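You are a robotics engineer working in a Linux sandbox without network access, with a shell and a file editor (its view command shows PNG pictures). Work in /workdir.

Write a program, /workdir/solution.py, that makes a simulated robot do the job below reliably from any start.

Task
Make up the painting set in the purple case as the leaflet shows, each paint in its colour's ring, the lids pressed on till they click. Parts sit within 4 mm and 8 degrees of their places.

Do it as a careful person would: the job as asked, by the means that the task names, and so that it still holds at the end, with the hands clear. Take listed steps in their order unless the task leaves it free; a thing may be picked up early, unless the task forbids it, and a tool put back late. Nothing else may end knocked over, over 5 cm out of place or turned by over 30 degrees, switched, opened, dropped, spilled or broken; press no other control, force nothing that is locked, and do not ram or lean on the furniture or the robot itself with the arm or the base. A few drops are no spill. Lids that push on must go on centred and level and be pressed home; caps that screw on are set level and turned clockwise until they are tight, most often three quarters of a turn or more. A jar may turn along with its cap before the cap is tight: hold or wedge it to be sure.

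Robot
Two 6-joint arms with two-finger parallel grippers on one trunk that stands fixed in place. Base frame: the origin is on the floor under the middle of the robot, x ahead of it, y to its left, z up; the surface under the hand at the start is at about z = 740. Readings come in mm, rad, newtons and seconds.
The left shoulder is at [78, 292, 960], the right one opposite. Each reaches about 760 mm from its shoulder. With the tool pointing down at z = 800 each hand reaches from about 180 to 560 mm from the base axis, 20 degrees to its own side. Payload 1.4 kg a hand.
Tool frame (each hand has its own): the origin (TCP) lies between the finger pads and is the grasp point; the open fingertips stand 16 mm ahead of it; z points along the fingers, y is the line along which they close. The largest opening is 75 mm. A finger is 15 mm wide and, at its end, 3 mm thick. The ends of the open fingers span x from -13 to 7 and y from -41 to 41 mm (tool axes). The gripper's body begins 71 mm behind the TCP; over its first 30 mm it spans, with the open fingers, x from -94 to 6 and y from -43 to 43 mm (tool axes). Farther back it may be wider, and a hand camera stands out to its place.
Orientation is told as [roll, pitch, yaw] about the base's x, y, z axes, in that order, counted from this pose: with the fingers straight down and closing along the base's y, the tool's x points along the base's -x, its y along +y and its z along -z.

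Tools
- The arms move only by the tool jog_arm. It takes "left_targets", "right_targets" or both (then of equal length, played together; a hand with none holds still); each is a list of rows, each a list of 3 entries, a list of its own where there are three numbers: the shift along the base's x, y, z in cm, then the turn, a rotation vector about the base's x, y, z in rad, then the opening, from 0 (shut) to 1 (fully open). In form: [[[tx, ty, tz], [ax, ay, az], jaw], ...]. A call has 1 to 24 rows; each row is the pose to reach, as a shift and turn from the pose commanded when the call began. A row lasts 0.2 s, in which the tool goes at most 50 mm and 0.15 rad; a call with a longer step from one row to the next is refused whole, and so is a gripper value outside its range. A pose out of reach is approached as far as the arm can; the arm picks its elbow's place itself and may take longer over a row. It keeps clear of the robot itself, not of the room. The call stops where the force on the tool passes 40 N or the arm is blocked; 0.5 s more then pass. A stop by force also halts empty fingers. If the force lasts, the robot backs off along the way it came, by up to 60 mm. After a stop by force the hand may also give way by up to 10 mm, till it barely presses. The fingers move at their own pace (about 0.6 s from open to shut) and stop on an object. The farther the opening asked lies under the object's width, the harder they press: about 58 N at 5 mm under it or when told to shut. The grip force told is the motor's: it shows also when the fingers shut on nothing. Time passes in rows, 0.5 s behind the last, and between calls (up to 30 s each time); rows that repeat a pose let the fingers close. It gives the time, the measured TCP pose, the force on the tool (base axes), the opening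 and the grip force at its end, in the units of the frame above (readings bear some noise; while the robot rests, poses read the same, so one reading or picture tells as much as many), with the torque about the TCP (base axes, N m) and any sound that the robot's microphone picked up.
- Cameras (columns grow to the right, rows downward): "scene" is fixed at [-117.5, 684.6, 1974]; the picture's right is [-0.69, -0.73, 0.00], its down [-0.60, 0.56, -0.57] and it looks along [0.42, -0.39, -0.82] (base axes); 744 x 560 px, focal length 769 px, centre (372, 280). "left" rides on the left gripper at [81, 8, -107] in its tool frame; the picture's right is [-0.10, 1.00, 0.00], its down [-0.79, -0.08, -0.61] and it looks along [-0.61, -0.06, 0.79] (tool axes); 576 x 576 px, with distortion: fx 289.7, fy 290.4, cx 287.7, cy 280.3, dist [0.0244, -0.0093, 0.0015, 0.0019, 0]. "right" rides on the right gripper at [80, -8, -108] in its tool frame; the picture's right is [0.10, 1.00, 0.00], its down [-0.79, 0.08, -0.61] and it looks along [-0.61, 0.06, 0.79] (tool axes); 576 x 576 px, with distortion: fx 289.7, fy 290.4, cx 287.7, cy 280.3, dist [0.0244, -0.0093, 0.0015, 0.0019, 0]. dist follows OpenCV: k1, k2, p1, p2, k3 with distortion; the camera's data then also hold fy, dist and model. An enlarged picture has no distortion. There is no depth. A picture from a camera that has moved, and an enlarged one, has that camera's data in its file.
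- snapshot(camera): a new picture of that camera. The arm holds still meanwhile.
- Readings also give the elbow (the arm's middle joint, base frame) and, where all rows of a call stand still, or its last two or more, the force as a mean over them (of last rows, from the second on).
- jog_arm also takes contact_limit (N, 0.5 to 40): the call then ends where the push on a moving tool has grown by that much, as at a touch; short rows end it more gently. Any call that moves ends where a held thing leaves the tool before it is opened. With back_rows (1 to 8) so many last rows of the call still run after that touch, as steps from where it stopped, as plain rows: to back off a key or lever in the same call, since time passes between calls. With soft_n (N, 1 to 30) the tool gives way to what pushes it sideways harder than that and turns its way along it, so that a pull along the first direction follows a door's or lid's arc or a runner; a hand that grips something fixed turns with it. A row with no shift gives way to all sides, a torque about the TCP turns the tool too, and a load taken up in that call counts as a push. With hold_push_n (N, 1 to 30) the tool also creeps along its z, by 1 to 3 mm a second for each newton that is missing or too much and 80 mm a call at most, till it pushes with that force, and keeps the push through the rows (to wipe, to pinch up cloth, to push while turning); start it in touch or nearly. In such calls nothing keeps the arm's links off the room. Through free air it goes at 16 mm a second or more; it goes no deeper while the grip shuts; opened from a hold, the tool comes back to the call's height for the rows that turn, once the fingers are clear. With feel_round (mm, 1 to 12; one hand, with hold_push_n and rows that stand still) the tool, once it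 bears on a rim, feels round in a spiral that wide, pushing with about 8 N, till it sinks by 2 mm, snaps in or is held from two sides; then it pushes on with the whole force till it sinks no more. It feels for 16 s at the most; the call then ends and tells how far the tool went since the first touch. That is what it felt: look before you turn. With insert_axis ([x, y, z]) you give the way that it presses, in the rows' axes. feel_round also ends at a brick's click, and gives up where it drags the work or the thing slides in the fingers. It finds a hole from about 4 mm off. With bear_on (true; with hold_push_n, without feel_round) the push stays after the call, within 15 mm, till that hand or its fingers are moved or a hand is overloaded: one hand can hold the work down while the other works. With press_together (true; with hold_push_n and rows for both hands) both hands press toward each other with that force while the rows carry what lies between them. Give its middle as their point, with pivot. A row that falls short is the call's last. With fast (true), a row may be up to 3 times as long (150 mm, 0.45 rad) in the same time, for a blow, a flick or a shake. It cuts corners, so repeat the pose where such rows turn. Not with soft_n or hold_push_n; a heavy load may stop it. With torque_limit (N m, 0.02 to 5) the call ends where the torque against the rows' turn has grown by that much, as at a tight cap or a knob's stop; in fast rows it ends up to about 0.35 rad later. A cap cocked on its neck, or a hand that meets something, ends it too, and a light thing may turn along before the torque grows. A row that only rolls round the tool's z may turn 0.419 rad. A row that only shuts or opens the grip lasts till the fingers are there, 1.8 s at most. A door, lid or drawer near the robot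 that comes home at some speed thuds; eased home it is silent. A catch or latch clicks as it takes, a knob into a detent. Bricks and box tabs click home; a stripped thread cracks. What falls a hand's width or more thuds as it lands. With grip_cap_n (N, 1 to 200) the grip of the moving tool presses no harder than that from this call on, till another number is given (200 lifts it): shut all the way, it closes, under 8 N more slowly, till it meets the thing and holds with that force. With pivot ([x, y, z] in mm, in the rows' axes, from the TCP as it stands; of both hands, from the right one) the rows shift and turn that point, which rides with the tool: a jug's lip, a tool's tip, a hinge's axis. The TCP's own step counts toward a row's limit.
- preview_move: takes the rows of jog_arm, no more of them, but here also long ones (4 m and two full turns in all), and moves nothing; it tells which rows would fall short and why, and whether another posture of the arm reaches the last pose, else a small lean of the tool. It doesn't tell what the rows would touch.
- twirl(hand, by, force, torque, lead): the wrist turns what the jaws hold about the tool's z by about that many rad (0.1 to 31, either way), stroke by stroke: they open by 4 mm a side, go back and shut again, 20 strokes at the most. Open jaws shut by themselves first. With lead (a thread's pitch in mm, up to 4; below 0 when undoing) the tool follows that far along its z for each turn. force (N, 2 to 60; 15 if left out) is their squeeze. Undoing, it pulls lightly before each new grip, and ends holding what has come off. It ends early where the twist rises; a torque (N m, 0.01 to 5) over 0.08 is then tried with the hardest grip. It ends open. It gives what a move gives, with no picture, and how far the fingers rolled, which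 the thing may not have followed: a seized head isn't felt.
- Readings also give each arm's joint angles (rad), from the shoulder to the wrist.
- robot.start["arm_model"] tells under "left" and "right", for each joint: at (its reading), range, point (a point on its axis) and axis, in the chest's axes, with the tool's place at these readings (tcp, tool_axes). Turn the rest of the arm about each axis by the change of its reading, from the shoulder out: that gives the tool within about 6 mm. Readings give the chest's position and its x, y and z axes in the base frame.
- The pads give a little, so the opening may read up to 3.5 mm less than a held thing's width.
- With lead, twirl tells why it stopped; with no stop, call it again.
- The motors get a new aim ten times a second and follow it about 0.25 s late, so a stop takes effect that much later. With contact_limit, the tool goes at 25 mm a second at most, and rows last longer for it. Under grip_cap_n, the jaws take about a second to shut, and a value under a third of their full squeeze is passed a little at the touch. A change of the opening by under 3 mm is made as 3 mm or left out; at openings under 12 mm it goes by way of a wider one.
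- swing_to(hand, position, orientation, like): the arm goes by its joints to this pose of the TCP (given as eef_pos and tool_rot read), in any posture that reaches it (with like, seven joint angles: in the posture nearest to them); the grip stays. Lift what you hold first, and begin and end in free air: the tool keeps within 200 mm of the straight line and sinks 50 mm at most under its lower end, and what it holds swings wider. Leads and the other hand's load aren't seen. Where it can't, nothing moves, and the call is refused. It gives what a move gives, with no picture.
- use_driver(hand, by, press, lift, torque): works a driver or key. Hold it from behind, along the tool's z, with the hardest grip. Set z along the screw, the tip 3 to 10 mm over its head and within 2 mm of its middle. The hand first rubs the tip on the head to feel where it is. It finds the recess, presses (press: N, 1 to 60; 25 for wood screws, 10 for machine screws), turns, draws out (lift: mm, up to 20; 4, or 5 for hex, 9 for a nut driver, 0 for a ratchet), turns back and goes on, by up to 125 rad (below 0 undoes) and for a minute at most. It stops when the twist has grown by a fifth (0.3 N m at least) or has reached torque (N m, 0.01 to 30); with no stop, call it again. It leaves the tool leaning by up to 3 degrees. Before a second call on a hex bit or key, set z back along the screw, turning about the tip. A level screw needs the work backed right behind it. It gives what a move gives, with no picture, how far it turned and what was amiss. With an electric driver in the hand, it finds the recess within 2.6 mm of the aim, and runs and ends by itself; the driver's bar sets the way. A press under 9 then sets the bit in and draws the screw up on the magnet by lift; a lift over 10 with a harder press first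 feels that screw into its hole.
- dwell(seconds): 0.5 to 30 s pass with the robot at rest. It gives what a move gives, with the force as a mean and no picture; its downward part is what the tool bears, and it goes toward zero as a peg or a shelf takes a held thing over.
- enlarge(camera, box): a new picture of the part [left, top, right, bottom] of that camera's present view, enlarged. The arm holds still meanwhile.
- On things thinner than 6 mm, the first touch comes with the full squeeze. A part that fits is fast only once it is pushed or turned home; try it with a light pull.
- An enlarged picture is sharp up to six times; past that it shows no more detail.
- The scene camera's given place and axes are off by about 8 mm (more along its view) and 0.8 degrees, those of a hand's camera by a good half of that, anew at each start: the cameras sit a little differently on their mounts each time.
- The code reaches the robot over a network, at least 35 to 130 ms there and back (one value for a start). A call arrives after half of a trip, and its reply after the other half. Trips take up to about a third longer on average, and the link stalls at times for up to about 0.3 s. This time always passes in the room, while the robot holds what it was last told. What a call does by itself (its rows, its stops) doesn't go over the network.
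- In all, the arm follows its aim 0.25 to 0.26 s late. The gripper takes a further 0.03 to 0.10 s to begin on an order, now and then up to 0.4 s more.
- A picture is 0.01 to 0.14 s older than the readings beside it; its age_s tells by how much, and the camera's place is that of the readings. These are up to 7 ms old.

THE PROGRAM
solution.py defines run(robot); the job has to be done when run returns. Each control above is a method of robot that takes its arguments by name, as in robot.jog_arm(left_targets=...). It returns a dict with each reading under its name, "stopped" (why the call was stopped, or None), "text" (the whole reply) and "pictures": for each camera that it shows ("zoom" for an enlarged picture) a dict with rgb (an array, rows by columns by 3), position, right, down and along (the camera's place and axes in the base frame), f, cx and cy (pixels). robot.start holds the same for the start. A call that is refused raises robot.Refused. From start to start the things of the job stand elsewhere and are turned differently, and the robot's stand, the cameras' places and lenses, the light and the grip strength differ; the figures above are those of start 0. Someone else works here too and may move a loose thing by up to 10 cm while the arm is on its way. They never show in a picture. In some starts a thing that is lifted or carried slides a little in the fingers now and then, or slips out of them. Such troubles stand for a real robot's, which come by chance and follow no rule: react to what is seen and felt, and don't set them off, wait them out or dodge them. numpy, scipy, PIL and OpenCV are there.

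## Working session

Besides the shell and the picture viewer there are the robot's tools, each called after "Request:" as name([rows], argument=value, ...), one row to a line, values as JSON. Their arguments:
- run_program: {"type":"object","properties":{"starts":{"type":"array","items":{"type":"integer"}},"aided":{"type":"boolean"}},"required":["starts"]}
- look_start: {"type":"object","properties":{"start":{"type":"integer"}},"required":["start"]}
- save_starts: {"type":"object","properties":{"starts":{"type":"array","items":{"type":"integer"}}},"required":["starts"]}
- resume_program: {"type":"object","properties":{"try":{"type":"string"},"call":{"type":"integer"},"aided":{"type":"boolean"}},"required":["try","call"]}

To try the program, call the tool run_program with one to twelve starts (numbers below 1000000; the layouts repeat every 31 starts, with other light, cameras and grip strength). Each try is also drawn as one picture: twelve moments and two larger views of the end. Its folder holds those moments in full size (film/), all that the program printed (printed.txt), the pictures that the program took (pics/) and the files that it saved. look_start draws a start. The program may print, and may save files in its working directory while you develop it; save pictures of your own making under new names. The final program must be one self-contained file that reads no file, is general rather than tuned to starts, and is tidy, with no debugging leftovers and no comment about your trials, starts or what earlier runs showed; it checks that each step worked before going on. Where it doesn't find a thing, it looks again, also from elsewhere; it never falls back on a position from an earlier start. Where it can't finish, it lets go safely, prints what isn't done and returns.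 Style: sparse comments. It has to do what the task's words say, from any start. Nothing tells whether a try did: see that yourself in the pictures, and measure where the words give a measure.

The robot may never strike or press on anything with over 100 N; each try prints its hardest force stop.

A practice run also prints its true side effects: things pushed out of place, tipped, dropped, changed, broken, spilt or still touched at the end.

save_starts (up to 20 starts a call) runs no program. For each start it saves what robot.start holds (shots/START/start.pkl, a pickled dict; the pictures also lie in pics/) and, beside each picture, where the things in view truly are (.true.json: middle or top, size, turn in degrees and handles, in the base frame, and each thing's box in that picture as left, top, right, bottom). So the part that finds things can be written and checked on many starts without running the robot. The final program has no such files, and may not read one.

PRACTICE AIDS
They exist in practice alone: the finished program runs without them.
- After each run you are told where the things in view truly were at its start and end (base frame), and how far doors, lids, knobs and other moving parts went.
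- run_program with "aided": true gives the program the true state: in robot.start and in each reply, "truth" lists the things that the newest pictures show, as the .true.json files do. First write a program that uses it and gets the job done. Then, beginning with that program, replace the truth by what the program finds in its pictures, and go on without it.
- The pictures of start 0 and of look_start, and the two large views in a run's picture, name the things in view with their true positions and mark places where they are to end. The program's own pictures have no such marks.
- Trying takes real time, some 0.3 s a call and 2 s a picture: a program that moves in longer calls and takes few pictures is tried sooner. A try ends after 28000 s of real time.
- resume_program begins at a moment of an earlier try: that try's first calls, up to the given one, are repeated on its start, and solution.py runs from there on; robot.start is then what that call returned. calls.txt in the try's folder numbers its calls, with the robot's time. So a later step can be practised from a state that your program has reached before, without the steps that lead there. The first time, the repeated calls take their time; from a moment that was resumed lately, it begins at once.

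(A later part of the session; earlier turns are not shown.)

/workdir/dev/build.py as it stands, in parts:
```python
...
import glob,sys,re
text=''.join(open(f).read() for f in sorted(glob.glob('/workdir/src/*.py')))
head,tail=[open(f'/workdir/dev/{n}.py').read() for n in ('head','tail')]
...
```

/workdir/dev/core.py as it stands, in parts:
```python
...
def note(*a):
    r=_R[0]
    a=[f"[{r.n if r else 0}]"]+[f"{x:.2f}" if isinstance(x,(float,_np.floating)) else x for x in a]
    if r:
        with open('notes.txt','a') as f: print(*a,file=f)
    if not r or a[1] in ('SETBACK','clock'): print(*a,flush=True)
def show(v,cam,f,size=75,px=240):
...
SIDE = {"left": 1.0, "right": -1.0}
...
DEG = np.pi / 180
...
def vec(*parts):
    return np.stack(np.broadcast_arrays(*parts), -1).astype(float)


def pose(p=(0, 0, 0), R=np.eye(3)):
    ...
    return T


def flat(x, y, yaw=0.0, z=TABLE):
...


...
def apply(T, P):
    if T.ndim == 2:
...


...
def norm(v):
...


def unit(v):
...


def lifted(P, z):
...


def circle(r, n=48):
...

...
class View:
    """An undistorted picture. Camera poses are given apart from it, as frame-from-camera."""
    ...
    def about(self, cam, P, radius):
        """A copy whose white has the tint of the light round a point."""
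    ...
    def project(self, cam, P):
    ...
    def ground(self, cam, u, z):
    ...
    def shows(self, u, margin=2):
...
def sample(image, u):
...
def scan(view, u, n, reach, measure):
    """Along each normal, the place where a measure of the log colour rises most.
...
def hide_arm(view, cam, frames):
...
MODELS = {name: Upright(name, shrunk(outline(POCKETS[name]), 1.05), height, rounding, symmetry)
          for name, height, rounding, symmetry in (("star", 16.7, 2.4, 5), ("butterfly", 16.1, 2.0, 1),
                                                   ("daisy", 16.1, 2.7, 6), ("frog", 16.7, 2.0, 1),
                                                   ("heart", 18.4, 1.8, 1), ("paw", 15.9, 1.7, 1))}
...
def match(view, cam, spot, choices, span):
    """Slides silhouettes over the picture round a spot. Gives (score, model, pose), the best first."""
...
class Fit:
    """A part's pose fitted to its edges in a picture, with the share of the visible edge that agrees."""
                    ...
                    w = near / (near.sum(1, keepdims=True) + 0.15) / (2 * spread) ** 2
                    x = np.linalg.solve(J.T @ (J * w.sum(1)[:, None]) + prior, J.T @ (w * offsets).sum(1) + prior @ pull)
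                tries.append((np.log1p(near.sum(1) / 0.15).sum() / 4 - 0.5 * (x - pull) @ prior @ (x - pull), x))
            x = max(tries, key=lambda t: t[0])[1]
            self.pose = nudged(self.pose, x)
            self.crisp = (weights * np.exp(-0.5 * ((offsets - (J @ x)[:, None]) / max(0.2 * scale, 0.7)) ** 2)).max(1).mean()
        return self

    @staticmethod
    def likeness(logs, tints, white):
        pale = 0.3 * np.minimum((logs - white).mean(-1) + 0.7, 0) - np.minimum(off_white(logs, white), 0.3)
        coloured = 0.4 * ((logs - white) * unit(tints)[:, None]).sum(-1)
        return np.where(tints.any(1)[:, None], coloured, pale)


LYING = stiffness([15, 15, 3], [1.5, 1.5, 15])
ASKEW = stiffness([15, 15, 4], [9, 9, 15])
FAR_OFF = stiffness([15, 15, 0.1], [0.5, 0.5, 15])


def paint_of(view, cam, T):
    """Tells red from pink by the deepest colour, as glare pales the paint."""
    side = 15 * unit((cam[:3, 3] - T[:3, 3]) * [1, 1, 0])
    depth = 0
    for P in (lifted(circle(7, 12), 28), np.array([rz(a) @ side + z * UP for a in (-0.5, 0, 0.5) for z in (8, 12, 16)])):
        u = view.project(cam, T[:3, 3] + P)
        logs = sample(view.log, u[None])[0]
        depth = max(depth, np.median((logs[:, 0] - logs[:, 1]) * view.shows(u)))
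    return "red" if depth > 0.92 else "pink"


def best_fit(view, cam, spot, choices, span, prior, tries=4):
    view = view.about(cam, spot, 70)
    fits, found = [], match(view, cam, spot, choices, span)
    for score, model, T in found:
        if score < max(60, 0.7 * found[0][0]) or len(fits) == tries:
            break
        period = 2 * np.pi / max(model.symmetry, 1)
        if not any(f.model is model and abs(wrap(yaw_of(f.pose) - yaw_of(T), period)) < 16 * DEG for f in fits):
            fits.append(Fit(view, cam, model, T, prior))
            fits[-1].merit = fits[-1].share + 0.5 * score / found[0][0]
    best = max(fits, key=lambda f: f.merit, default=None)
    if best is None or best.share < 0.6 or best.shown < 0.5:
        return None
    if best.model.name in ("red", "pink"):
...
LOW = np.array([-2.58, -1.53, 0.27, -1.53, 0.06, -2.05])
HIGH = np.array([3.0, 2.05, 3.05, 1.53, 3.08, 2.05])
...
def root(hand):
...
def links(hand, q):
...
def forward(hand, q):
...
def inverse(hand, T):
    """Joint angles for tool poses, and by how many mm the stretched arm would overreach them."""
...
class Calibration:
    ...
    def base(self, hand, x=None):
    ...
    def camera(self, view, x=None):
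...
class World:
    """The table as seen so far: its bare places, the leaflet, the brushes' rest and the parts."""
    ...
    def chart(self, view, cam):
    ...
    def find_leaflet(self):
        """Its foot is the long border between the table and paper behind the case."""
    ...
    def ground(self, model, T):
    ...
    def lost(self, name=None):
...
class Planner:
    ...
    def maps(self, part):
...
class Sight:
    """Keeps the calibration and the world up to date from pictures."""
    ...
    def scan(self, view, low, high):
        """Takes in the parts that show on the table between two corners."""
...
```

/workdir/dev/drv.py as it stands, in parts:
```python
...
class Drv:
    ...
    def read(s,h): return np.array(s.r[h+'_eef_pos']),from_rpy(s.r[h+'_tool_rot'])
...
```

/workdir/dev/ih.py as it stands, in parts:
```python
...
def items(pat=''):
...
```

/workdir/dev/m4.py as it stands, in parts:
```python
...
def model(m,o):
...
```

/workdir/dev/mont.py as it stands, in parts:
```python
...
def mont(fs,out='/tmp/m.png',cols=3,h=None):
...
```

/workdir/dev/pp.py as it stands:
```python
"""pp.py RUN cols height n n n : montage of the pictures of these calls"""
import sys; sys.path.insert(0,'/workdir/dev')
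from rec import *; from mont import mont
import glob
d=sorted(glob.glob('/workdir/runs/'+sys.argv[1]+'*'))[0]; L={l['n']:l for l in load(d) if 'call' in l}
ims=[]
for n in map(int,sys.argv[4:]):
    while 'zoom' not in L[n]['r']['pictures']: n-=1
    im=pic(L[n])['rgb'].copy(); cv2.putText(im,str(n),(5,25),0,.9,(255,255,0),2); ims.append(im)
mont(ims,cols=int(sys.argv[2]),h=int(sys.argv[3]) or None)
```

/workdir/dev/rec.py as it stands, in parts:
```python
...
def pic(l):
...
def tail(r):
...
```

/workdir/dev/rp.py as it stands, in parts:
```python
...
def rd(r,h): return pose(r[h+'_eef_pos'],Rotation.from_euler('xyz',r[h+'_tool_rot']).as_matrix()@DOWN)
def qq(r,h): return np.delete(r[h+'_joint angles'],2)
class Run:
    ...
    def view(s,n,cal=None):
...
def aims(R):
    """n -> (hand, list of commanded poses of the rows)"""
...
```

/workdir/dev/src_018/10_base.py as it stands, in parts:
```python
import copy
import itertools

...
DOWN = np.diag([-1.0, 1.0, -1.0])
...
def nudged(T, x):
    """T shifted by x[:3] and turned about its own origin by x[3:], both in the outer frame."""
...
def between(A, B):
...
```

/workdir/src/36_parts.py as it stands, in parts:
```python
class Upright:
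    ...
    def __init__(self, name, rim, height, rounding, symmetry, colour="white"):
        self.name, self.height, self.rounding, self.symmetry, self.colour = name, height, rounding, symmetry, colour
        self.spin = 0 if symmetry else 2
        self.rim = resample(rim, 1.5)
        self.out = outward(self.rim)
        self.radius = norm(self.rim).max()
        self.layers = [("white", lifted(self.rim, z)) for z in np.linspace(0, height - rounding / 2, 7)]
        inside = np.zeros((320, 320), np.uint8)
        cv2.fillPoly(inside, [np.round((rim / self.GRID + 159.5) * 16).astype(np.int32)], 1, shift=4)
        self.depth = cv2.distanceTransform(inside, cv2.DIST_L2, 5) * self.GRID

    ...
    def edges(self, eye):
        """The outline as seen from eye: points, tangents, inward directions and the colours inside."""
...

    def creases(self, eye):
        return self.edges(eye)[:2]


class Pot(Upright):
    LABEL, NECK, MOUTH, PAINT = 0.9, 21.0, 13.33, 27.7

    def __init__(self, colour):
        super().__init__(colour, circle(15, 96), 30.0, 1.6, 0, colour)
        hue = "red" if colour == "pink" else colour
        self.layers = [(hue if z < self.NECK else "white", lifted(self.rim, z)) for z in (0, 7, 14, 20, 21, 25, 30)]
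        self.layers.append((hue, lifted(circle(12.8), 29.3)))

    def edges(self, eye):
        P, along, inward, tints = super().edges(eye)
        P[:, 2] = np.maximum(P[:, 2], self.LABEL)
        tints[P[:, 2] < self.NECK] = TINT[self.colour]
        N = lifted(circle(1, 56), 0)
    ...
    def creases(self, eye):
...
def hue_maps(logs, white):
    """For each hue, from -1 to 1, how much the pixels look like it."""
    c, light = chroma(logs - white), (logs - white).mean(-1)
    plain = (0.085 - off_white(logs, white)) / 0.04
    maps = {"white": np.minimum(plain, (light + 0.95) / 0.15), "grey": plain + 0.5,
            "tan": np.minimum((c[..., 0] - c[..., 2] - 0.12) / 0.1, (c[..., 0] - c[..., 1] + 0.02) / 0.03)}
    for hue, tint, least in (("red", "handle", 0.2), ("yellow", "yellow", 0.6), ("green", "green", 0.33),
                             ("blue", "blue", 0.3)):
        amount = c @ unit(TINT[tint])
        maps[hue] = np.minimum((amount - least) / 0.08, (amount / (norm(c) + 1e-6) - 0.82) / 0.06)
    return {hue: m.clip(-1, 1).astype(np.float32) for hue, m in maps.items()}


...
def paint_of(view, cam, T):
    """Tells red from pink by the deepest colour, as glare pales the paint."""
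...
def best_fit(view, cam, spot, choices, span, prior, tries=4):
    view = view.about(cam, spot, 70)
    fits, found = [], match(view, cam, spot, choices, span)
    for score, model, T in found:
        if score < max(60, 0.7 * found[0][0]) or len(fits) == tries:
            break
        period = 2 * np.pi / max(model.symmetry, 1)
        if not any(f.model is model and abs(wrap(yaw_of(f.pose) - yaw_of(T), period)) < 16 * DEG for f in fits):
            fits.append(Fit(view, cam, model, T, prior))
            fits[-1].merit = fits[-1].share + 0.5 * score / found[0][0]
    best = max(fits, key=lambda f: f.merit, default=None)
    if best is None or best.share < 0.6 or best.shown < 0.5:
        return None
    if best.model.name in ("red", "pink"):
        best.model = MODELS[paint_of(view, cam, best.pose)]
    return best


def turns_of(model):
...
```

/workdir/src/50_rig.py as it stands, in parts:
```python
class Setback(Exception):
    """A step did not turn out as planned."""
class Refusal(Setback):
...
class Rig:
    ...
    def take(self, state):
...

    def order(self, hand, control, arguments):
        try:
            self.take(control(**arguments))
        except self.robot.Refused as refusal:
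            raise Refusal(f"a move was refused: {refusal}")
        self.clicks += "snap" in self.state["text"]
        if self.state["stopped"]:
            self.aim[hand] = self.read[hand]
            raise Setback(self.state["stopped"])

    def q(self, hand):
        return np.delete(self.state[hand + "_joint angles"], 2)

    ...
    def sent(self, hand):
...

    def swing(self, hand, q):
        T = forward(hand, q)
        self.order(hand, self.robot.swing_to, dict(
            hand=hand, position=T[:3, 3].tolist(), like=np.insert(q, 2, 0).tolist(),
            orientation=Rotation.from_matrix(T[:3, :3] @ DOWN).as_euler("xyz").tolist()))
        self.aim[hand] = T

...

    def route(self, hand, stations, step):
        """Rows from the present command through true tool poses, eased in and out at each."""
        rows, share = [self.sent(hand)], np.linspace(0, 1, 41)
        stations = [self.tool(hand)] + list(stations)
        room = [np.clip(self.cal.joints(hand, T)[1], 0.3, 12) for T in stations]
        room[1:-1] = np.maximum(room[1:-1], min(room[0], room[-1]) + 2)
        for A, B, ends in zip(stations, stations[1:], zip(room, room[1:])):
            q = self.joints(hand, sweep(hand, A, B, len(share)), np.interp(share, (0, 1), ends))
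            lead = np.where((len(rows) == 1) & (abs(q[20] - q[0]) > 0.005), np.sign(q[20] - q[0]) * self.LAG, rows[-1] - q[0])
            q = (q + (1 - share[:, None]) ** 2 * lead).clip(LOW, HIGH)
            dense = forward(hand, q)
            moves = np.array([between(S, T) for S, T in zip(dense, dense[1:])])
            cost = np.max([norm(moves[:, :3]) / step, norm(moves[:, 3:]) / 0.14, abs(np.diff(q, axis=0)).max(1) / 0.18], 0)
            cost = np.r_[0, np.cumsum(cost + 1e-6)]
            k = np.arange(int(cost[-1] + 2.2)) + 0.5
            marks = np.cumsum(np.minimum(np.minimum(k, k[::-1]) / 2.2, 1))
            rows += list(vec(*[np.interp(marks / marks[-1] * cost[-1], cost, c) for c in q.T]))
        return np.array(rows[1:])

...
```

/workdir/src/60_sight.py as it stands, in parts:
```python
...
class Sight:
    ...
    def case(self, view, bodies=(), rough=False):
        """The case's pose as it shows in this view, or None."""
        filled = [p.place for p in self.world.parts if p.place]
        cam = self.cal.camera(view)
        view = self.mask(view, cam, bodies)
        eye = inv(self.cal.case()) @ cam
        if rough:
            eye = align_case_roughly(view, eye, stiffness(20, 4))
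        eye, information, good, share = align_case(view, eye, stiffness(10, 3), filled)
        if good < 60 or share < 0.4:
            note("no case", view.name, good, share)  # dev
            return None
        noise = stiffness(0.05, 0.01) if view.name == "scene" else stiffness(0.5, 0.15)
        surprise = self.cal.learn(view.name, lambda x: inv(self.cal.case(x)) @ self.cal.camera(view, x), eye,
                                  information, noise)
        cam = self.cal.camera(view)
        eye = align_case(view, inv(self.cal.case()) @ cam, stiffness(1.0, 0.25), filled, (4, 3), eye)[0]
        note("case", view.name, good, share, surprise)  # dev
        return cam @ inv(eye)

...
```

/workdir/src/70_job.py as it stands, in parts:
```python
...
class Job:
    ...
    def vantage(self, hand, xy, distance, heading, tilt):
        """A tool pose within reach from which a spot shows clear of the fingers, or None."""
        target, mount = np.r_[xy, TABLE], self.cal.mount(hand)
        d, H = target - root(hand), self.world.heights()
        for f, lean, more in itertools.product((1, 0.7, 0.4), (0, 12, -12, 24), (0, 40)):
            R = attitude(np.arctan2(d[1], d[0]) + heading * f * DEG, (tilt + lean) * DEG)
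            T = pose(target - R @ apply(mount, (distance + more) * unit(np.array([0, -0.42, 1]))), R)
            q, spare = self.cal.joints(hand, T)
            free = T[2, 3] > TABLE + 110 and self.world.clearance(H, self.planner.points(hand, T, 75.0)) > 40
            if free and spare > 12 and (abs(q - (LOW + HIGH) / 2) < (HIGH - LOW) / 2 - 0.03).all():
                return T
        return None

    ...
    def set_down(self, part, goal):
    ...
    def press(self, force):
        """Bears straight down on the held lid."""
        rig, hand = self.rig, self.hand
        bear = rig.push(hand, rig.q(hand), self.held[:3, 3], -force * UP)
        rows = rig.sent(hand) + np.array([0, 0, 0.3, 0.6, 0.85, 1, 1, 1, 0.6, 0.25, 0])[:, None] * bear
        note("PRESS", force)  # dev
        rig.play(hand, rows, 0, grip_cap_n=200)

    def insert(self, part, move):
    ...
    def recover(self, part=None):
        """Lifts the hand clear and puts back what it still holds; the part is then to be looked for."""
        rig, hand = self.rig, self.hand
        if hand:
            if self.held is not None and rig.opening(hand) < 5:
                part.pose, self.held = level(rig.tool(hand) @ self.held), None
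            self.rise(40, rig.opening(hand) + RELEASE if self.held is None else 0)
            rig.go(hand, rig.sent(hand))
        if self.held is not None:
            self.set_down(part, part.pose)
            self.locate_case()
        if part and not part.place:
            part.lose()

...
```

```bash
cd /workdir && for r in 022_start10 022_start4 022_start8 022_start1 022_start9 022_start2 022_start12; do echo == $r; grep -n "not where it was" runs/$r/printed.txt | head -20; grep "SETBACK" runs/$r/notes.txt | grep "not where" | awk '{print $1,$3}' | tr '\n' ' '; echo; done; python3 dev/pp.py 022_start10 4 300 414 420; cp /tmp/m.png /tmp/a.png;  python3 dev/pp.py 022_start4 4 300 320 332 426 439; cp /tmp/m.png /tmp/b.png; python3 dev/pp.py 022_start8 4 300 659 666; cp /tmp/m.png /tmp/c.png; python3 -c "
import cv2,numpy as np
a,b,c=[cv2.imread(f'/tmp/{n}.png') for n in 'abc']
cv2.imwrite('/tmp/m.png',np.vstack([np.hstack([a[:,:600],c[:,:600]]),b[:,:1200]]))"
```

```text
== 022_start10
1:star: it is not where it was
2:[94] SETBACK star it is not where it was
5:star: it is not where it was
6:[144] SETBACK star it is not where it was
7:frog: it is not where it was
8:[174] SETBACK frog it is not where it was
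11:lid: it is not where it was
12:[414] SETBACK lid it is not where it was
13:lid: it is not where it was
14:[420] SETBACK lid it is not where it was
15:lid: it is not where it was
16:[426] SETBACK lid it is not where it was
17:lid: it is not where it was
18:[432] SETBACK lid it is not where it was
19:lid: it is not where it was
20:[438] SETBACK lid it is not where it was
21:lid: it is not where it was
22:[444] SETBACK lid it is not where it was
[94] star [144] star [174] frog [414] lid [420] lid [426] lid [432] lid [438] lid [444] lid 
== 022_start4
7:lid: it is not where it was
8:[320] SETBACK lid it is not where it was
9:lid: it is not where it was
10:[332] SETBACK lid it is not where it was
11:lid: it is not where it was
12:[345] SETBACK lid it is not where it was
15:lid: it is not where it was
16:[426] SETBACK lid it is not where it was
17:lid: it is not where it was
18:[439] SETBACK lid it is not where it was
19:lid: it is not where it was
20:[452] SETBACK lid it is not where it was
21:lid: it is not where it was
22:[464] SETBACK lid it is not where it was
23:lid: it is not where it was
24:[477] SETBACK lid it is not where it was
[320] lid [332] lid [345] lid [426] lid [439] lid [452] lid [464] lid [477] lid 
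== 022_start8
3:frog: it is not where it was
4:[195] SETBACK frog it is not where it was
5:paw: it is not where it was
6:[299] SETBACK paw it is not where it was
7:paw: it is not where it was
8:[322] SETBACK paw it is not where it was
11:lid: it is not where it was
12:[659] SETBACK lid it is not where it was
13:lid: it is not where it was
14:[666] SETBACK lid it is not where it was
15:lid: it is not where it was
16:[673] SETBACK lid it is not where it was
17:lid: it is not where it was
18:[680] SETBACK lid it is not where it was
[195] frog [299] paw [322] paw [659] lid [666] lid [673] lid [680] lid 
== 022_start1

== 022_start9

== 022_start2
1:butterfly: it is not where it was
2:[43] SETBACK butterfly it is not where it was
[43] butterfly 
== 022_start12
```

View /tmp/m.png

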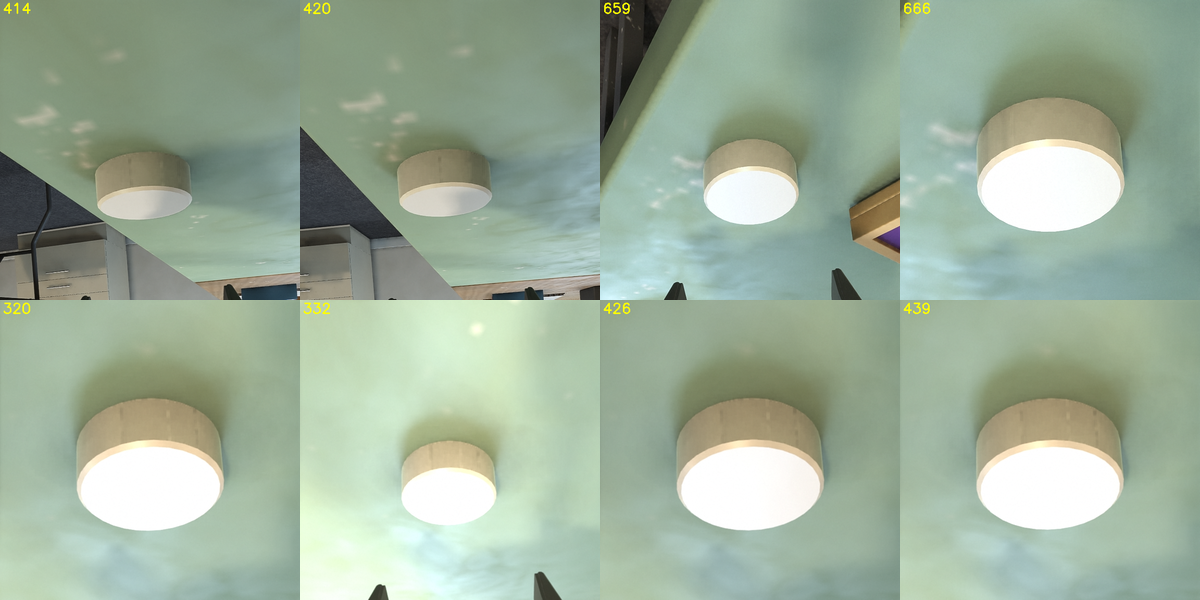

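```bash
cd /workdir && cat > dev/ly.py <<'EOF'
from rp import *
import core
def truth_of(R,n,name):
    pass
for run,calls in (('022_start10',(414,420)),('022_start4',(320,332,426,439)),('022_start8',(659,666))):
    R=Run(run)
    for n in calls:
        cal=R.cal(n); v=R.view(n,cal); cam=cal.camera(v)
        xy=v.ground(cam,v.size/2+[0,30],746)[:2]
        va=v.about(cam,np.r_[xy,740],70)
        m=match(va,cam,np.r_[xy,740],[(MODELS['lid'],0)],22)[0]
        f=Fit(va,cam,MODELS['lid'],m[2],LYING)
        print(run,n,'white',np.round(va.white,2).tolist(),'score',m[0],'share %.2f'%f.share,f.pose[:3,3],xy)
        show(va,cam,f)
mont(core._IMS,cols=4,h=300)
EOF
cd dev && python3 ly.py
```

```text
022_start10 414 white [5.3, 5.25, 5.26] score -112.1751937866211 share 0.06 [ 314.6 -120.   739.1] [348.9 -35.1]
022_start10 420 white [5.33, 5.27, 5.28] score -259.77130126953125 share 0.03 [ 313.  -109.5  741.2] [344.6 -36. ]
022_start4 320 white [5.51, 5.46, 5.49] score -9.352389335632324 share 0.86 [ 346.5 -246.5  738.6] [ 344.7 -242.6]
022_start4 332 white [5.7, 5.64, 5.66] score -75.38414764404297 share 0.35 [ 347.7 -250.6  746.8] [ 340.9 -233.6]
022_start4 426 white [5.43, 5.38, 5.41] score -24.260217666625977 share 0.86 [ 345.6 -245.4  738.3] [ 343.7 -241.4]
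022_start4 439 white [5.49, 5.44, 5.47] score -21.42189598083496 share 0.85 [ 345.4 -245.6  738.5] [ 343.8 -241.8]
022_start8 659 white [5.43, 5.41, 5.47] score -136.73443603515625 share 0.86 [293.  -99.6 739.4] [285.8 -89.5]
022_start8 666 white [5.43, 5.42, 5.49] score 7.929553508758545 share 0.85 [292.8 -99.3 739.4] [291.  -96.7]
```

View /tmp/m.png

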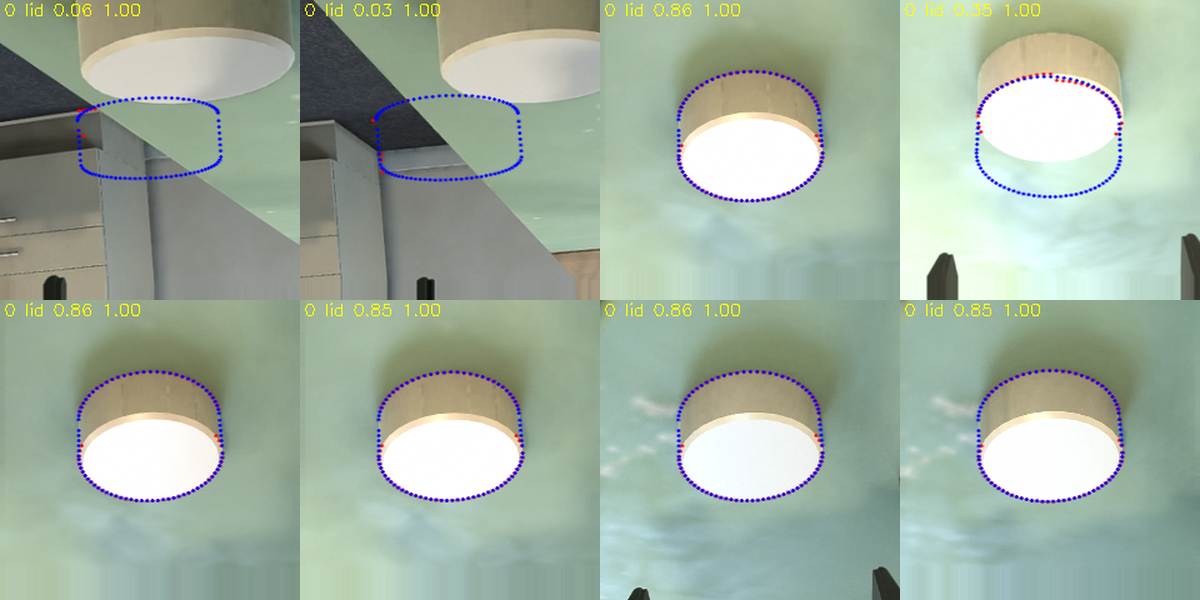

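```bash
cd /workdir && cp -r src /tmp/src_022 && cp -r src dev/src_022 && python3 - <<'EOF'
import re
def sub(f,a,b,n=1):
    s=open('/workdir/src/'+f).read()
    assert s.count(a)>=1,(f,a)
    assert n==0 or s.count(a)==n,(f,a,s.count(a))
    open('/workdir/src/'+f,'w').write(s.replace(a,b))
# walls may be tan
sub('36_parts.py','''        self.layers = [("white", lifted(self.rim, z)) for z in np.linspace(0, height - rounding / 2, 7)]
''','''        self.layers = [("wall", lifted(self.rim, z)) for z in np.linspace(0, height - rounding / 2, 7)]
        self.layers.append(("white", self.layers[-1][1]))
''')
sub('36_parts.py','''self.layers = [(hue if z < self.NECK else "white", lifted(self.rim, z)) for z in (0, 7, 14, 20, 21, 25, 30)]
        self.layers.append((hue, lifted(circle(12.8), 29.3)))''','''self.layers = [(hue if z < self.NECK else "wall", lifted(self.rim, z)) for z in (0, 7, 14, 20, 21, 25, 30)]
        self.layers += [("white", lifted(self.rim, 30)), (hue, lifted(circle(12.8), 29.3))]''')
sub('36_parts.py','''    for hue, tint, least in (("red", "handle", 0.2)''','''    maps["wall"] = np.maximum(maps["white"], np.minimum(maps["tan"], (0.6 - c[..., 0] + c[..., 2]) / 0.1).clip(-1, 0.5))
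    for hue, tint, least in (("red", "handle", 0.2)''')
# brush direction
sub('36_parts.py','''    def creases(self, eye):
        return self.edges(eye)[:2]


class Sunk:''','''    def creases(self, eye):
        return self.edges(eye)[:2]

    def head_shows(self, view, cam, T):
        """How much the ferrule and the bristles stand out from what lies beside them."""
        centre = apply(T, vec(0, np.arange(self.FERRULE + 3, self.TIP - 6), 5))
        aside = 8 * unit(np.cross(centre - cam[:3, 3], T[:3, 1]))
        u = view.project(cam, np.array([centre, centre + aside, centre - aside]))
        logs = sample(view.log, u)
        return (norm(logs[1:] - logs[0]).min(0).clip(0, 0.4) * view.shows(u).all(0)).mean()

    def right_way_round(self, view, cam, T):
        other = T @ flat(0, self.END + self.FERRULE, np.pi, 0)
        return max(T, other, key=lambda S: self.head_shows(view, cam, S))


class Sunk:''')
sub('36_parts.py','''        best.model = MODELS[paint_of(view, cam, best.pose)]
''','''        best.model = MODELS[paint_of(view, cam, best.pose)]
    if best.model.name == "brush":
        best.pose = best.model.right_way_round(view, cam, best.pose)
''')
# case threshold
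sub('60_sight.py','if good < 60 or share < 0.4:','if good < 25 or share < (0.6 if good < 60 else 0.4):')
EOF
python3 dev/build.py && cd dev && python3 ly.py && cat rec.py | head -60 && cat ds.py | head -40 && cat common.py
```

```text
022_start10 414 white [5.3, 5.25, 5.26] score -40.05741882324219 share 0.06 [ 314.6 -120.   739.1] [348.9 -35.1]
022_start10 420 white [5.33, 5.27, 5.28] score -138.2803955078125 share 0.82 [340.8 -56.8 738.8] [344.6 -36. ]
022_start4 320 white [5.51, 5.46, 5.49] score 423.8489990234375 share 0.86 [ 346.5 -246.5  738.6] [ 344.7 -242.6]
022_start4 332 white [5.7, 5.64, 5.66] score 266.2526550292969 share 0.83 [ 346.2 -246.3  738.8] [ 340.9 -233.6]
022_start4 426 white [5.43, 5.38, 5.41] score 413.5865173339844 share 0.86 [ 345.6 -245.4  738.3] [ 343.7 -241.4]
022_start4 439 white [5.49, 5.44, 5.47] score 417.0599365234375 share 0.85 [ 345.4 -245.6  738.5] [ 343.8 -241.8]
022_start8 659 white [5.43, 5.41, 5.47] score 270.23480224609375 share 0.86 [293.  -99.6 739.4] [285.8 -89.5]
022_start8 666 white [5.43, 5.42, 5.49] score 467.05419921875 share 0.85 [292.8 -99.3 739.4] [291.  -96.7]
"""Wraps the robot: logs every call and picture for offline study."""
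import pickle,time,numpy as np,cv2
class Rec:
    def __init__(s,robot): s.robot=robot; s.start=robot.start; s.Refused=robot.Refused; s.log=[]; s.n=0; s.f=open('log.pkl','wb')
    def note(s,**k): pickle.dump(dict(k,n=s.n),s.f); s.f.flush()
    def __getattr__(s,name):
        def call(**kw):
            t=time.time(); r=getattr(s.robot,name)(**kw); s.n+=1
            out={k:v for k,v in r.items() if k!='pictures'}
            out['pictures']={k:dict(p,rgb=cv2.imencode('.png',p['rgb'])[1]) for k,p in r.get('pictures',{}).items()}
            s.note(call=name,kw=kw,r=out,dt=time.time()-t); return r
        return call
def load(path):
    out=[]; f=open(path if path.endswith('pkl') else path+'/log.pkl','rb')
    while True:
        try: out.append(pickle.load(f))
        except Exception: return out
def pic(l):
    p=l['r']['pictures']['zoom']; return dict(p,rgb=cv2.imdecode(p['rgb'],1))
def tail(r):
    return ' | '.join(l for l in r['text'].split('\n') if not l.startswith(('stops so','clock','left_','right_','chest','left joints','right joints')))
"""ds.py RUN...: caches the in-hand and low pictures of runs in /workdir/cache"""
import sys,re,os; sys.path.insert(0,'/workdir/dev')
from rp import *
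os.makedirs('/workdir/cache',exist_ok=True)
for d in [d for a in sys.argv[1:] for d in sorted(glob.glob('/workdir/runs/'+a+'*'))]:
    name=os.path.basename(d); R=Run(name); out=[]
    lines=open(d+'/notes.txt' if os.path.exists(d+'/notes.txt') else d+'/printed.txt').read().split('\n')
    case=None
    print(name,'calls',len(R.L),'in calls %.0f s'%sum(l['dt'] for l in R.L.values()))
    for i,l in enumerate(lines):
        m=re.match(r'\[(\d+)\] (in hand \[(.*?)\] \[(.*?)\]|lying \w+ \[(.*?)\]|SETBACK (\w+) it is not between)',l)
        if not m: continue
        n=int(m[1]); c=R.L[n]; h=c['kw']['camera']; fs=[f for f in R.fits if f['n']==n]
        kind='hand' if m[3] else 'low' if m[6] or 'around' in lines[i+1] else 'hover'
        f=fs[0] if fs else [f for f in R.fits if f['n']<n][-1]
        guess=nudged(f['pose'],-np.r_[np.array(m[3].split(),float),np.array(m[4].split(),float)*DEG]) if m[3] else level([g for g in R.fits if g['n']<n and g['name']==f['name']][-1]['pose']) if kind=='low' else None
        ts=[t for t in c['r'].get('truth') or [] if f['name'] in t['name']]
        t=min(ts,key=lambda t:norm(np.array(t['centre'][:2])-f['pose'][:2,3])) if ts else None
        if t and norm(np.array(t['centre'][:2])-f['pose'][:2,3])>25: t=None
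        k=n
        while not any('case' in t['name'] for t in R.L[k]['r'].get('truth') or []): k-=1
        tc=[t for t in R.L[k]['r']['truth'] if 'case' in t['name']][0]
        out.append(dict(run=name,n=n,kind=kind,first=kind=='hand' and any('gripped' in x for x in lines[i-1:i]),name=f['name'],hand=h,pic=c['r']['pictures']['zoom'],q=qq(c['r'],h),opening=c['r'][h+'_opening'],x=f['x'],mounts=R.mounts,guess=guess,old=f['pose'] if fs else None,share=f['share'],truth=t,tcase=flat(*tc['centre'][:2],tc['yaw']*DEG)))
    pickle.dump(out,open(f'/workdir/cache/{name}.pkl','wb'))
import json,pickle,numpy as np
def truth(s):
    T={}
    for c in ['scene','left','right']:
        for t in json.load(open(f'/workdir/shots/{s}/pics/000_{c}.true.json'))['things']:
            T[(t['name'],tuple(t['centre']))]=t
    return list(T.values())
def start(s): return pickle.load(open(f'/workdir/shots/{s}/start.pkl','rb'))
```

```bash
cd /workdir && cat > dev/sv.py <<'EOF'
"""sv.py RUN...: replays the first survey and compares it with the truth"""
from rp import *
import core,sys,os,time
from types import SimpleNamespace as NS
def survey(R):
    ns=[n for n in sorted(R.L) if R.L[n]['call']=='enlarge' and R.L[n]['kw']['camera']=='scene']
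    run=[n for n in ns if all(n+k in ns for k in range(9))][0]
    cal=R.cal(run+9); world=World(cal); rig=NS(cal=cal); sight=Sight(rig,world)
    size=np.array([240.,440]); lows=[np.array([x,y]) for x in 130+size[0]*np.arange(3) for y in -610+size[1]*np.arange(3)]
    views=[]; white=(5.44,5.42,5.34)
    for n in range(run,run+10):
        v=View(pic(R.L[n]),'scene',white); white=v.white
        for h in SIDE: hide_arm(v,cal.camera(v),cal.base(h)@np.array(links(h,qq(R.L[n]['r'],h))))
        views.append(v); world.chart(v,cal.camera(v))
    world.find_leaflet()
    for v,low in zip(views,lows): sight.scan(v,low-70,low+size+70)
    T={}
    for n in range(run,run+10):
        for t in R.L[n]['r'].get('truth') or []: T[(t['name'],tuple(np.round(t['centre'],-1)))]=t
    return world,list(T.values())
if __name__=='__main__':
  core.note=lambda *a:None
  for d in [d for a in sys.argv[1:] for d in sorted(glob.glob('/workdir/runs/'+a+'*'))]:
    R=Run(os.path.basename(d)); t0=time.time(); world,T=survey(R); out=[]
    for p in world.parts:
        ts=[t for t in T if p.model.name in t['name'] and 'ring' not in t['name']]
        e=min([norm(np.array(t['centre'][:2])-p.xy) for t in ts],default=-1)
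        if e>6 or e<0 or p.model.name=='brush': out.append(f"{p.model.name} {e:.0f}")
    print(os.path.basename(d),'lost',[p.model.name for p in world.lost()],out,'%.0fs'%(time.time()-t0),flush=True)
EOF
cd dev && python3 sv.py 022 021; grep -h "scan scene" ../runs/022_start*/notes.txt | awk 'NR%9==0' | head -20
```

```text
022_start1 lost [] ['butterfly 8', 'daisy 7', 'frog 7', 'heart 7', 'paw 9', 'red 7', 'yellow 7', 'green 6', 'blue 8', 'pink 7', 'lid 279', 'lid 162', 'lid 180', 'lid 8', 'brush 6', 'brush 7'] 35s
022_start10 lost ['lid', 'lid'] ['butterfly 7', 'daisy 6', 'frog 7', 'heart 9', 'paw 6', 'red 7', 'yellow 6', 'green 7', 'blue 6', 'pink 7', 'lid 7', 'lid 238', 'lid 163', 'brush 6', 'brush 5'] 25s
022_start12 lost ['star', 'paw', 'brush', 'brush'] ['butterfly 12', 'daisy 13', 'frog 13', 'heart 15', 'red 10', 'yellow 8', 'green 9', 'blue 10', 'pink 8', 'lid 9', 'lid 8', 'lid 109', 'lid 140', 'lid 10'] 36s
022_start2 lost [] ['star 8', 'butterfly 7', 'daisy 7', 'frog 9', 'heart 10', 'paw 8', 'red 8', 'yellow 8', 'green 8', 'blue 9', 'pink 9', 'lid 126', 'lid 8', 'lid 8', 'lid 91', 'lid 225', 'brush 9', 'brush 10'] 26s
022_start3 lost ['heart', 'lid'] ['star 9', 'butterfly 9', 'daisy 9', 'paw 7', 'red 7', 'yellow 7', 'green 7', 'blue 7', 'pink 8', 'lid 7', 'lid 165', 'lid 8', 'lid 281', 'brush 5', 'brush 7'] 51s
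022_start4 lost ['yellow'] ['star 7', 'butterfly 6', 'frog 8', 'heart 8', 'paw 6', 'red 10', 'green 12', 'blue 13', 'pink 13', 'lid 330', 'lid 204', 'lid 114', 'lid 15', 'lid 14', 'brush 6', 'brush 5'] 17s
022_start8 lost ['paw'] ['lid 253', 'lid 367', 'lid 109', 'brush 0', 'brush 0'] 24s
022_start9 lost ['yellow'] ['butterfly 7', 'red 6', 'lid 221', 'lid 148', 'lid 164', 'brush 7', 'brush 7'] 17s
021_start1 lost [] ['butterfly 8', 'daisy 7', 'frog 7', 'heart 8', 'paw 9', 'red 7', 'yellow 7', 'green 6', 'blue 8', 'pink 7', 'lid 279', 'lid 162', 'lid 6', 'lid 180', 'lid 8', 'brush 6', 'brush 7'] 38s
021_start2 lost [] ['star 8', 'butterfly 7', 'daisy 7', 'frog 9', 'heart 10', 'paw 8', 'red 8', 'yellow 8', 'green 8', 'blue 9', 'pink 9', 'lid 126', 'lid 8', 'lid 8', 'lid 91', 'lid 225', 'brush 10', 'brush 10'] 27s
021_start6 lost ['lid'] ['star 8', 'butterfly 7', 'frog 7', 'paw 8', 'lid 105', 'lid 191', 'lid 6', 'brush 4', 'brush 4'] 20s
021_start9 lost ['yellow'] ['butterfly 7', 'red 6', 'lid 221', 'lid 6', 'lid 148', 'lid 165', 'brush 7', 'brush 7'] 17s
[40] scan scene lost []
[581] scan scene lost []
[40] scan scene lost ['frog', 'lid', 'lid', 'lid']
[41] scan scene lost ['star', 'paw', 'brush', 'brush']
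[40] scan scene lost []
[41] scan scene lost ['heart', 'lid']
[40] scan scene lost ['yellow']
[422] scan scene lost []
[40] scan scene lost ['butterfly', 'frog', 'paw', 'yellow', 'lid', 'lid', 'lid', 'lid', 'lid']
[121] scan scene lost ['paw']
[215] scan scene lost ['paw']
[317] scan scene lost ['paw']
[340] scan scene lost ['paw']
[40] scan scene lost ['yellow']
```

```bash
cd /workdir && cat > dev/ed_.py <<'EOF'
def sub(f,a,b,n=1):
    s=open('/workdir/src/'+f).read()
    assert s.count(a)>=1,(f,a)
    assert n==0 or s.count(a)==n,(f,a,s.count(a))
    open('/workdir/src/'+f,'w').write(s.replace(a,b))
def cut(f,a,b,new):
    """replace from the start of a up to the start of b"""
    s=open('/workdir/src/'+f).read()
    assert s.count(a)==1,(f,a,s.count(a))
    i=s.index(a); j=s.index(b,i+1) if b else len(s)
    open('/workdir/src/'+f,'w').write(s[:i]+new+s[j:])
EOF
cd dev && python3 - <<'EOF'
from ed_ import *
cut('50_rig.py','    def order(self, hand','    def q(self, hand)','''    def order(self, control, arguments):
        try:
            self.take(control(**arguments))
        except self.robot.Refused as refusal:
            raise Refusal(f"a move was refused: {refusal}")
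        self.clicks += "snap" in self.state["text"]
        return self.state["stopped"]

    def settle(self, hand, stop=None):
        """Takes the aim back to where the arm stands, as a move that was cut short leaves it unknown."""
        self.aim[hand], self.jaw[hand] = self.read[hand], self.jaw[hand]
        with contextlib.suppress(Refusal):
            self.order(self.robot.swing_to, self.posture(hand, inverse(hand, self.aim[hand])[0]))
        if stop:
            raise Setback(stop)

''')
cut('50_rig.py','    def swing(self, hand, q)','    def route(self','''    @staticmethod
    def posture(hand, q):
        T = forward(hand, q)
        return dict(hand=hand, position=T[:3, 3].tolist(), like=np.insert(q, 2, 0).tolist(),
                    orientation=Rotation.from_matrix(T[:3, :3] @ DOWN).as_euler("xyz").tolist())

    def go(self, hand, q):
        """Goes to a posture through free air, row by row where a swing is refused."""
        try:
            stop = self.order(self.robot.swing_to, self.posture(hand, q))
        except Refusal:
            note("SWING REFUSED")  # dev
            return self.play(hand, np.linspace(self.sent(hand), q, 16))
        self.aim[hand] = forward(hand, q)
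        if stop:
            self.settle(hand, stop)

    def play(self, hand, rows, jaws=None, **options):
        """Goes through rows of joint angles."""
        jaws = np.broadcast_to(self.jaw[hand] if jaws is None else jaws, len(rows)).clip(0, 75)
        todo = list(zip(forward(hand, np.clip(rows, LOW, HIGH)), jaws))
        while todo:
            first, aim, targets = self.aim[hand], self.aim[hand], []
            while todo and len(targets) < 24 and norm(between(first, aim)[3:]) < 2.3:
                x, self.jaw[hand] = between(aim, todo[0][0]), todo[0][1]
                steps = int(max(norm(x[:3]) / 49.5, norm(x[3:]) / 0.145)) + 1
                aim, todo = nudged(aim, x / steps), todo[steps == 1:]
                x = between(first, aim)
                targets.append([(x[:3] / 10).tolist(), x[3:].tolist(), float(self.jaw[hand] / 75)])
            stop = self.order(self.robot.jog_arm, {hand + "_targets": targets, **options})
            self.aim[hand] = aim
            if stop or "out of reach" in self.state["text"]:
                note("STOP" if stop else "OUT OF REACH", self.state["text"][-200:])  # dev
                self.settle(hand, stop)

''')
sub('50_rig.py','self.aim[hand], self.jaw[hand] = self.read[hand], self.jaw[hand]','self.aim[hand] = self.read[hand]')
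sub('10_base.py','import copy\n','import contextlib\nimport copy\n')
# vantage
sub('70_job.py','(0, 12, -12, 24), (0, 40)','(0, 12, -12, 24, -24), (0, 40)')
sub('70_job.py','''            if free and spare > 12 and (abs''','''            free &= norm((T[:3, 3] - root(hand))[:2]) > 200 and (T @ mount)[0, 3] > 140
            if free and spare > 12 and (abs''')
sub('70_job.py','[0, 0, 0.3, 0.6, 0.85, 1, 1, 1, 0.6, 0.25, 0]','[0, 0, 0.3, 0.6, 0.85, 1, 1, 0.6, 0.25, 0]')
sub('70_job.py','''            rig.go(hand, rig.sent(hand))
        if self.held is not None:
            self.set_down(part, part.pose)
''','''        if self.held is not None:
            self.set_down(part, self.planner.refuge(hand, part, self.held))
''')
EOF
grep -n "blocked" ../runs/022_start*/printed.txt | head; python3 - <<'EOF'
import sys; sys.path.insert(0,'/workdir/dev')
from rp import *
for run in ('022_start10','022_start2'):
    R=Run(run); A=aims(R)
    for n,l in R.L.items():
        if l['r']['stopped']:
            h=A[n][0]
            print(run,n,l['call'],l['r']['stopped'],tail(l['r'])[-150:])
            print('   first aim',A[n][1][0][:3,3],'deepest',min(A[n][1],key=lambda T:T[2,3])[:3,3],'read',l['r'][h+'_eef_pos'],'before',R.L[n-1]['r'][h+'_eef_pos'], 'force',l['r'][h+'_force'], 'dt',l['r']['clock']-R.L[n-1]['r']['clock'])
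EOF
```

```text
../runs/022_start10/printed.txt:9:lid: stopped in row 12 (right hand): the arm was blocked; the commanded pose is now the measured one
../runs/022_start2/printed.txt:5:lid: stopped in row 13 (right hand): the arm was blocked; the commanded pose is now the measured one
../runs/022_start2/printed.txt:7:lid: stopped in row 24 (right hand): the arm was blocked (hand on something outside); the commanded pose is now the measured one
../runs/022_start4/printed.txt:5:lid: stopped in row 12 (right hand): the arm was blocked; the commanded pose is now the measured one
../runs/022_start9/printed.txt:1:lid: stopped in row 12 (right hand): the arm was blocked; the commanded pose is now the measured one
../runs/022_start9/printed.txt:3:lid: stopped in row 11 (right hand): the arm was blocked; the commanded pose is now the measured one
022_start10 129 jog_arm stopped in row 10 (left hand): the held thing left the tool; the commanded pose is now the measured one stopped in row 10 (left hand): the held thing left the tool; the commanded pose is now the measured oneTraceback (most recent call last):
  File "<stdin>", line 9, in <module>
KeyError: 'clock'
```

```bash
cd /workdir/dev && python3 - <<'EOF'
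import sys; sys.path.insert(0,'/workdir/dev')
from rp import *
for run in ('022_start10','022_start2','022_start9','022_start4'):
    R=Run(run); A=aims(R)
    for n,l in R.L.items():
        if l['r']['stopped'] and 'blocked' in l['r']['stopped']:
            h=A[n][0]
            print(run,n,l['r']['stopped'][:40],tail(l['r'])[-60:],len(A[n][1]))
            print('   aims z',np.array([T[2,3] for T in A[n][1]]))
            print('   first aim',A[n][1][0][:3,3],'deepest',min(A[n][1],key=lambda T:T[2,3])[:3,3],'read',l['r'][h+'_eef_pos'],'before',R.L[n-1]['r'][h+'_eef_pos'], 'force',l['r'][h+'_force'])
            print('   q before',np.round(qq(R.L[n-1]['r'],h),3).tolist(),'after',np.round(qq(l['r'],h),3).tolist())
            m=n+1
            while m not in A: m+=1
            print('   next aim',A[m][1][-1][:3,3],'read',R.L[m]['r'][h+'_eef_pos'],between(A[m][1][-1],rd(R.L[m]['r'],h))[3:]/DEG)
EOF
```

```text
022_start10 406 stopped in row 12 (right hand): the arm   arm was blocked; the commanded pose is now the measured one 17
   aims z [787.7 787.7 756.9 726.1 700.2 674.3 656.8 639.3 622.  622.  622.  648.2 674.3 705.  735.7 761.7 787.7]
   first aim [608.6  49.2 787.7] deepest [459.7 -44.5 622. ] read [610.0, 48.6, 792.4] before [610.6, 47.9, 794.0] force [-11.3, -7.4, 1.7]
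   q before [0.581, 1.187, 0.892, 0.255, 1.682, 0.164] after [0.583, 1.187, 0.904, 0.241, 1.684, 0.164]
   next aim [610.1  48.1 832.4] read [601.6, 43.8, 813.0] [-1.8  2.8  0. ]
022_start2 311 stopped in row 13 (right hand): the arm   arm was blocked; the commanded pose is now the measured one 17
   aims z [790.1 790.1 761.6 733.2 708.7 684.2 667.1 650.1 632.7 632.7 632.7 658.4 684.2 713.2 742.1 766.1 790.1]
   first aim [553.6 102.7 790.1] deepest [428.6   8.7 632.7] read [552.9, 104.2, 794.3] before [554.1, 103.0, 795.8] force [-5.8, -7.1, 1.6]
   q before [0.771, 1.189, 0.88, 0.333, 2.012, 0.4] after [0.773, 1.19, 0.881, 0.33, 2.009, 0.403]
   next aim [553.1 103.5 834.2] read [544.6, 99.7, 813.8] [-1.5  2.8  0.7]
022_start2 358 stopped in row 24 (right hand): the arm  mething outside); the commanded pose is now the measured one 24
   aims z [816.3 818.2 818.2 818.2 818.1 818.  817.8 817.7 817.5 817.3 816.9 816.6 816.2 815.8 817.3 819.  815.2 811.5 811.5 807.7 805.3 803.5 802.4 801.9]
   first aim [536.8 -75.4 816.3] deepest [ 274.3 -179.4  801.9] read [498.0, -73.3, 776.6] before [540.4, -73.0, 813.8] force [-4.2, -2.2, 1.0]
   q before [0.456, 1.415, 0.169, 1.358, 1.62, -0.002] after [0.522, 1.573, 0.007, 1.576, 1.531, -0.709]
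   next aim [494.2 -75.8 816.8] read [496.1, -73.2, 777.5] [0.3 0.9 0.6]
022_start9 283 stopped in row 12 (right hand): the arm   arm was blocked; the commanded pose is now the measured one 17
   aims z [785.2 785.2 753.8 722.4 695.4 668.5 649.9 631.2 612.4 612.4 612.4 640.4 668.5 700.4 732.3 758.8 785.2]
   first aim [556.2 126.4 785.2] deepest [425.6  18.9 612.4] read [555.9, 126.7, 791.5] before [557.2, 126.6, 792.8] force [-7.9, -8.8, 1.3]
   q before [0.801, 1.218, 0.89, 0.194, 2.026, 0.342] after [0.799, 1.213, 0.904, 0.183, 2.016, 0.344]
   next aim [556.  126.5 831.4] read [550.3, 121.7, 815.1] [-2.   2.6  0.3]
022_start9 352 stopped in row 11 (right hand): the arm   arm was blocked; the commanded pose is now the measured one 15
   aims z [791.6 791.6 768.1 744.7 724.1 703.5 673.9 658.2 658.2 658.2 680.9 703.5 727.8 752.1 791.6]
   first aim [552.9  72.4 791.6] deepest [449.5  -3.1 658.2] read [548.0, 67.0, 780.0] before [553.0, 71.2, 790.5] force [-5.3, -4.1, 0.7]
   q before [0.66, 1.34, 0.478, 0.773, 1.618, -0.017] after [0.658, 1.396, 0.393, 0.843, 1.618, -0.014]
   next aim [544.1  63.9 820. ] read [541.6, 63.1, 812.0] [-0.3  0.9  0.2]
022_start4 312 stopped in row 12 (right hand): the arm   arm was blocked; the commanded pose is now the measured one 17
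   aims z [785.1 785.1 755.2 725.3 700.1 674.8 657.5 640.2 623.  623.  623.  648.9 674.8 704.7 734.7 759.9 785.1]
   first aim [592.3  69.2 785.1] deepest [451.  -25.2 623. ] read [593.2, 69.0, 790.9] before [593.7, 69.4, 791.3] force [-11.6, -8.7, 1.0]
   q before [0.648, 1.215, 0.838, 0.316, 1.796, 0.237] after [0.646, 1.213, 0.843, 0.312, 1.791, 0.244]
   next aim [593.2  68.8 830.8] read [585.5, 65.8, 811.5] [-1.6  2.6  0.4]
```

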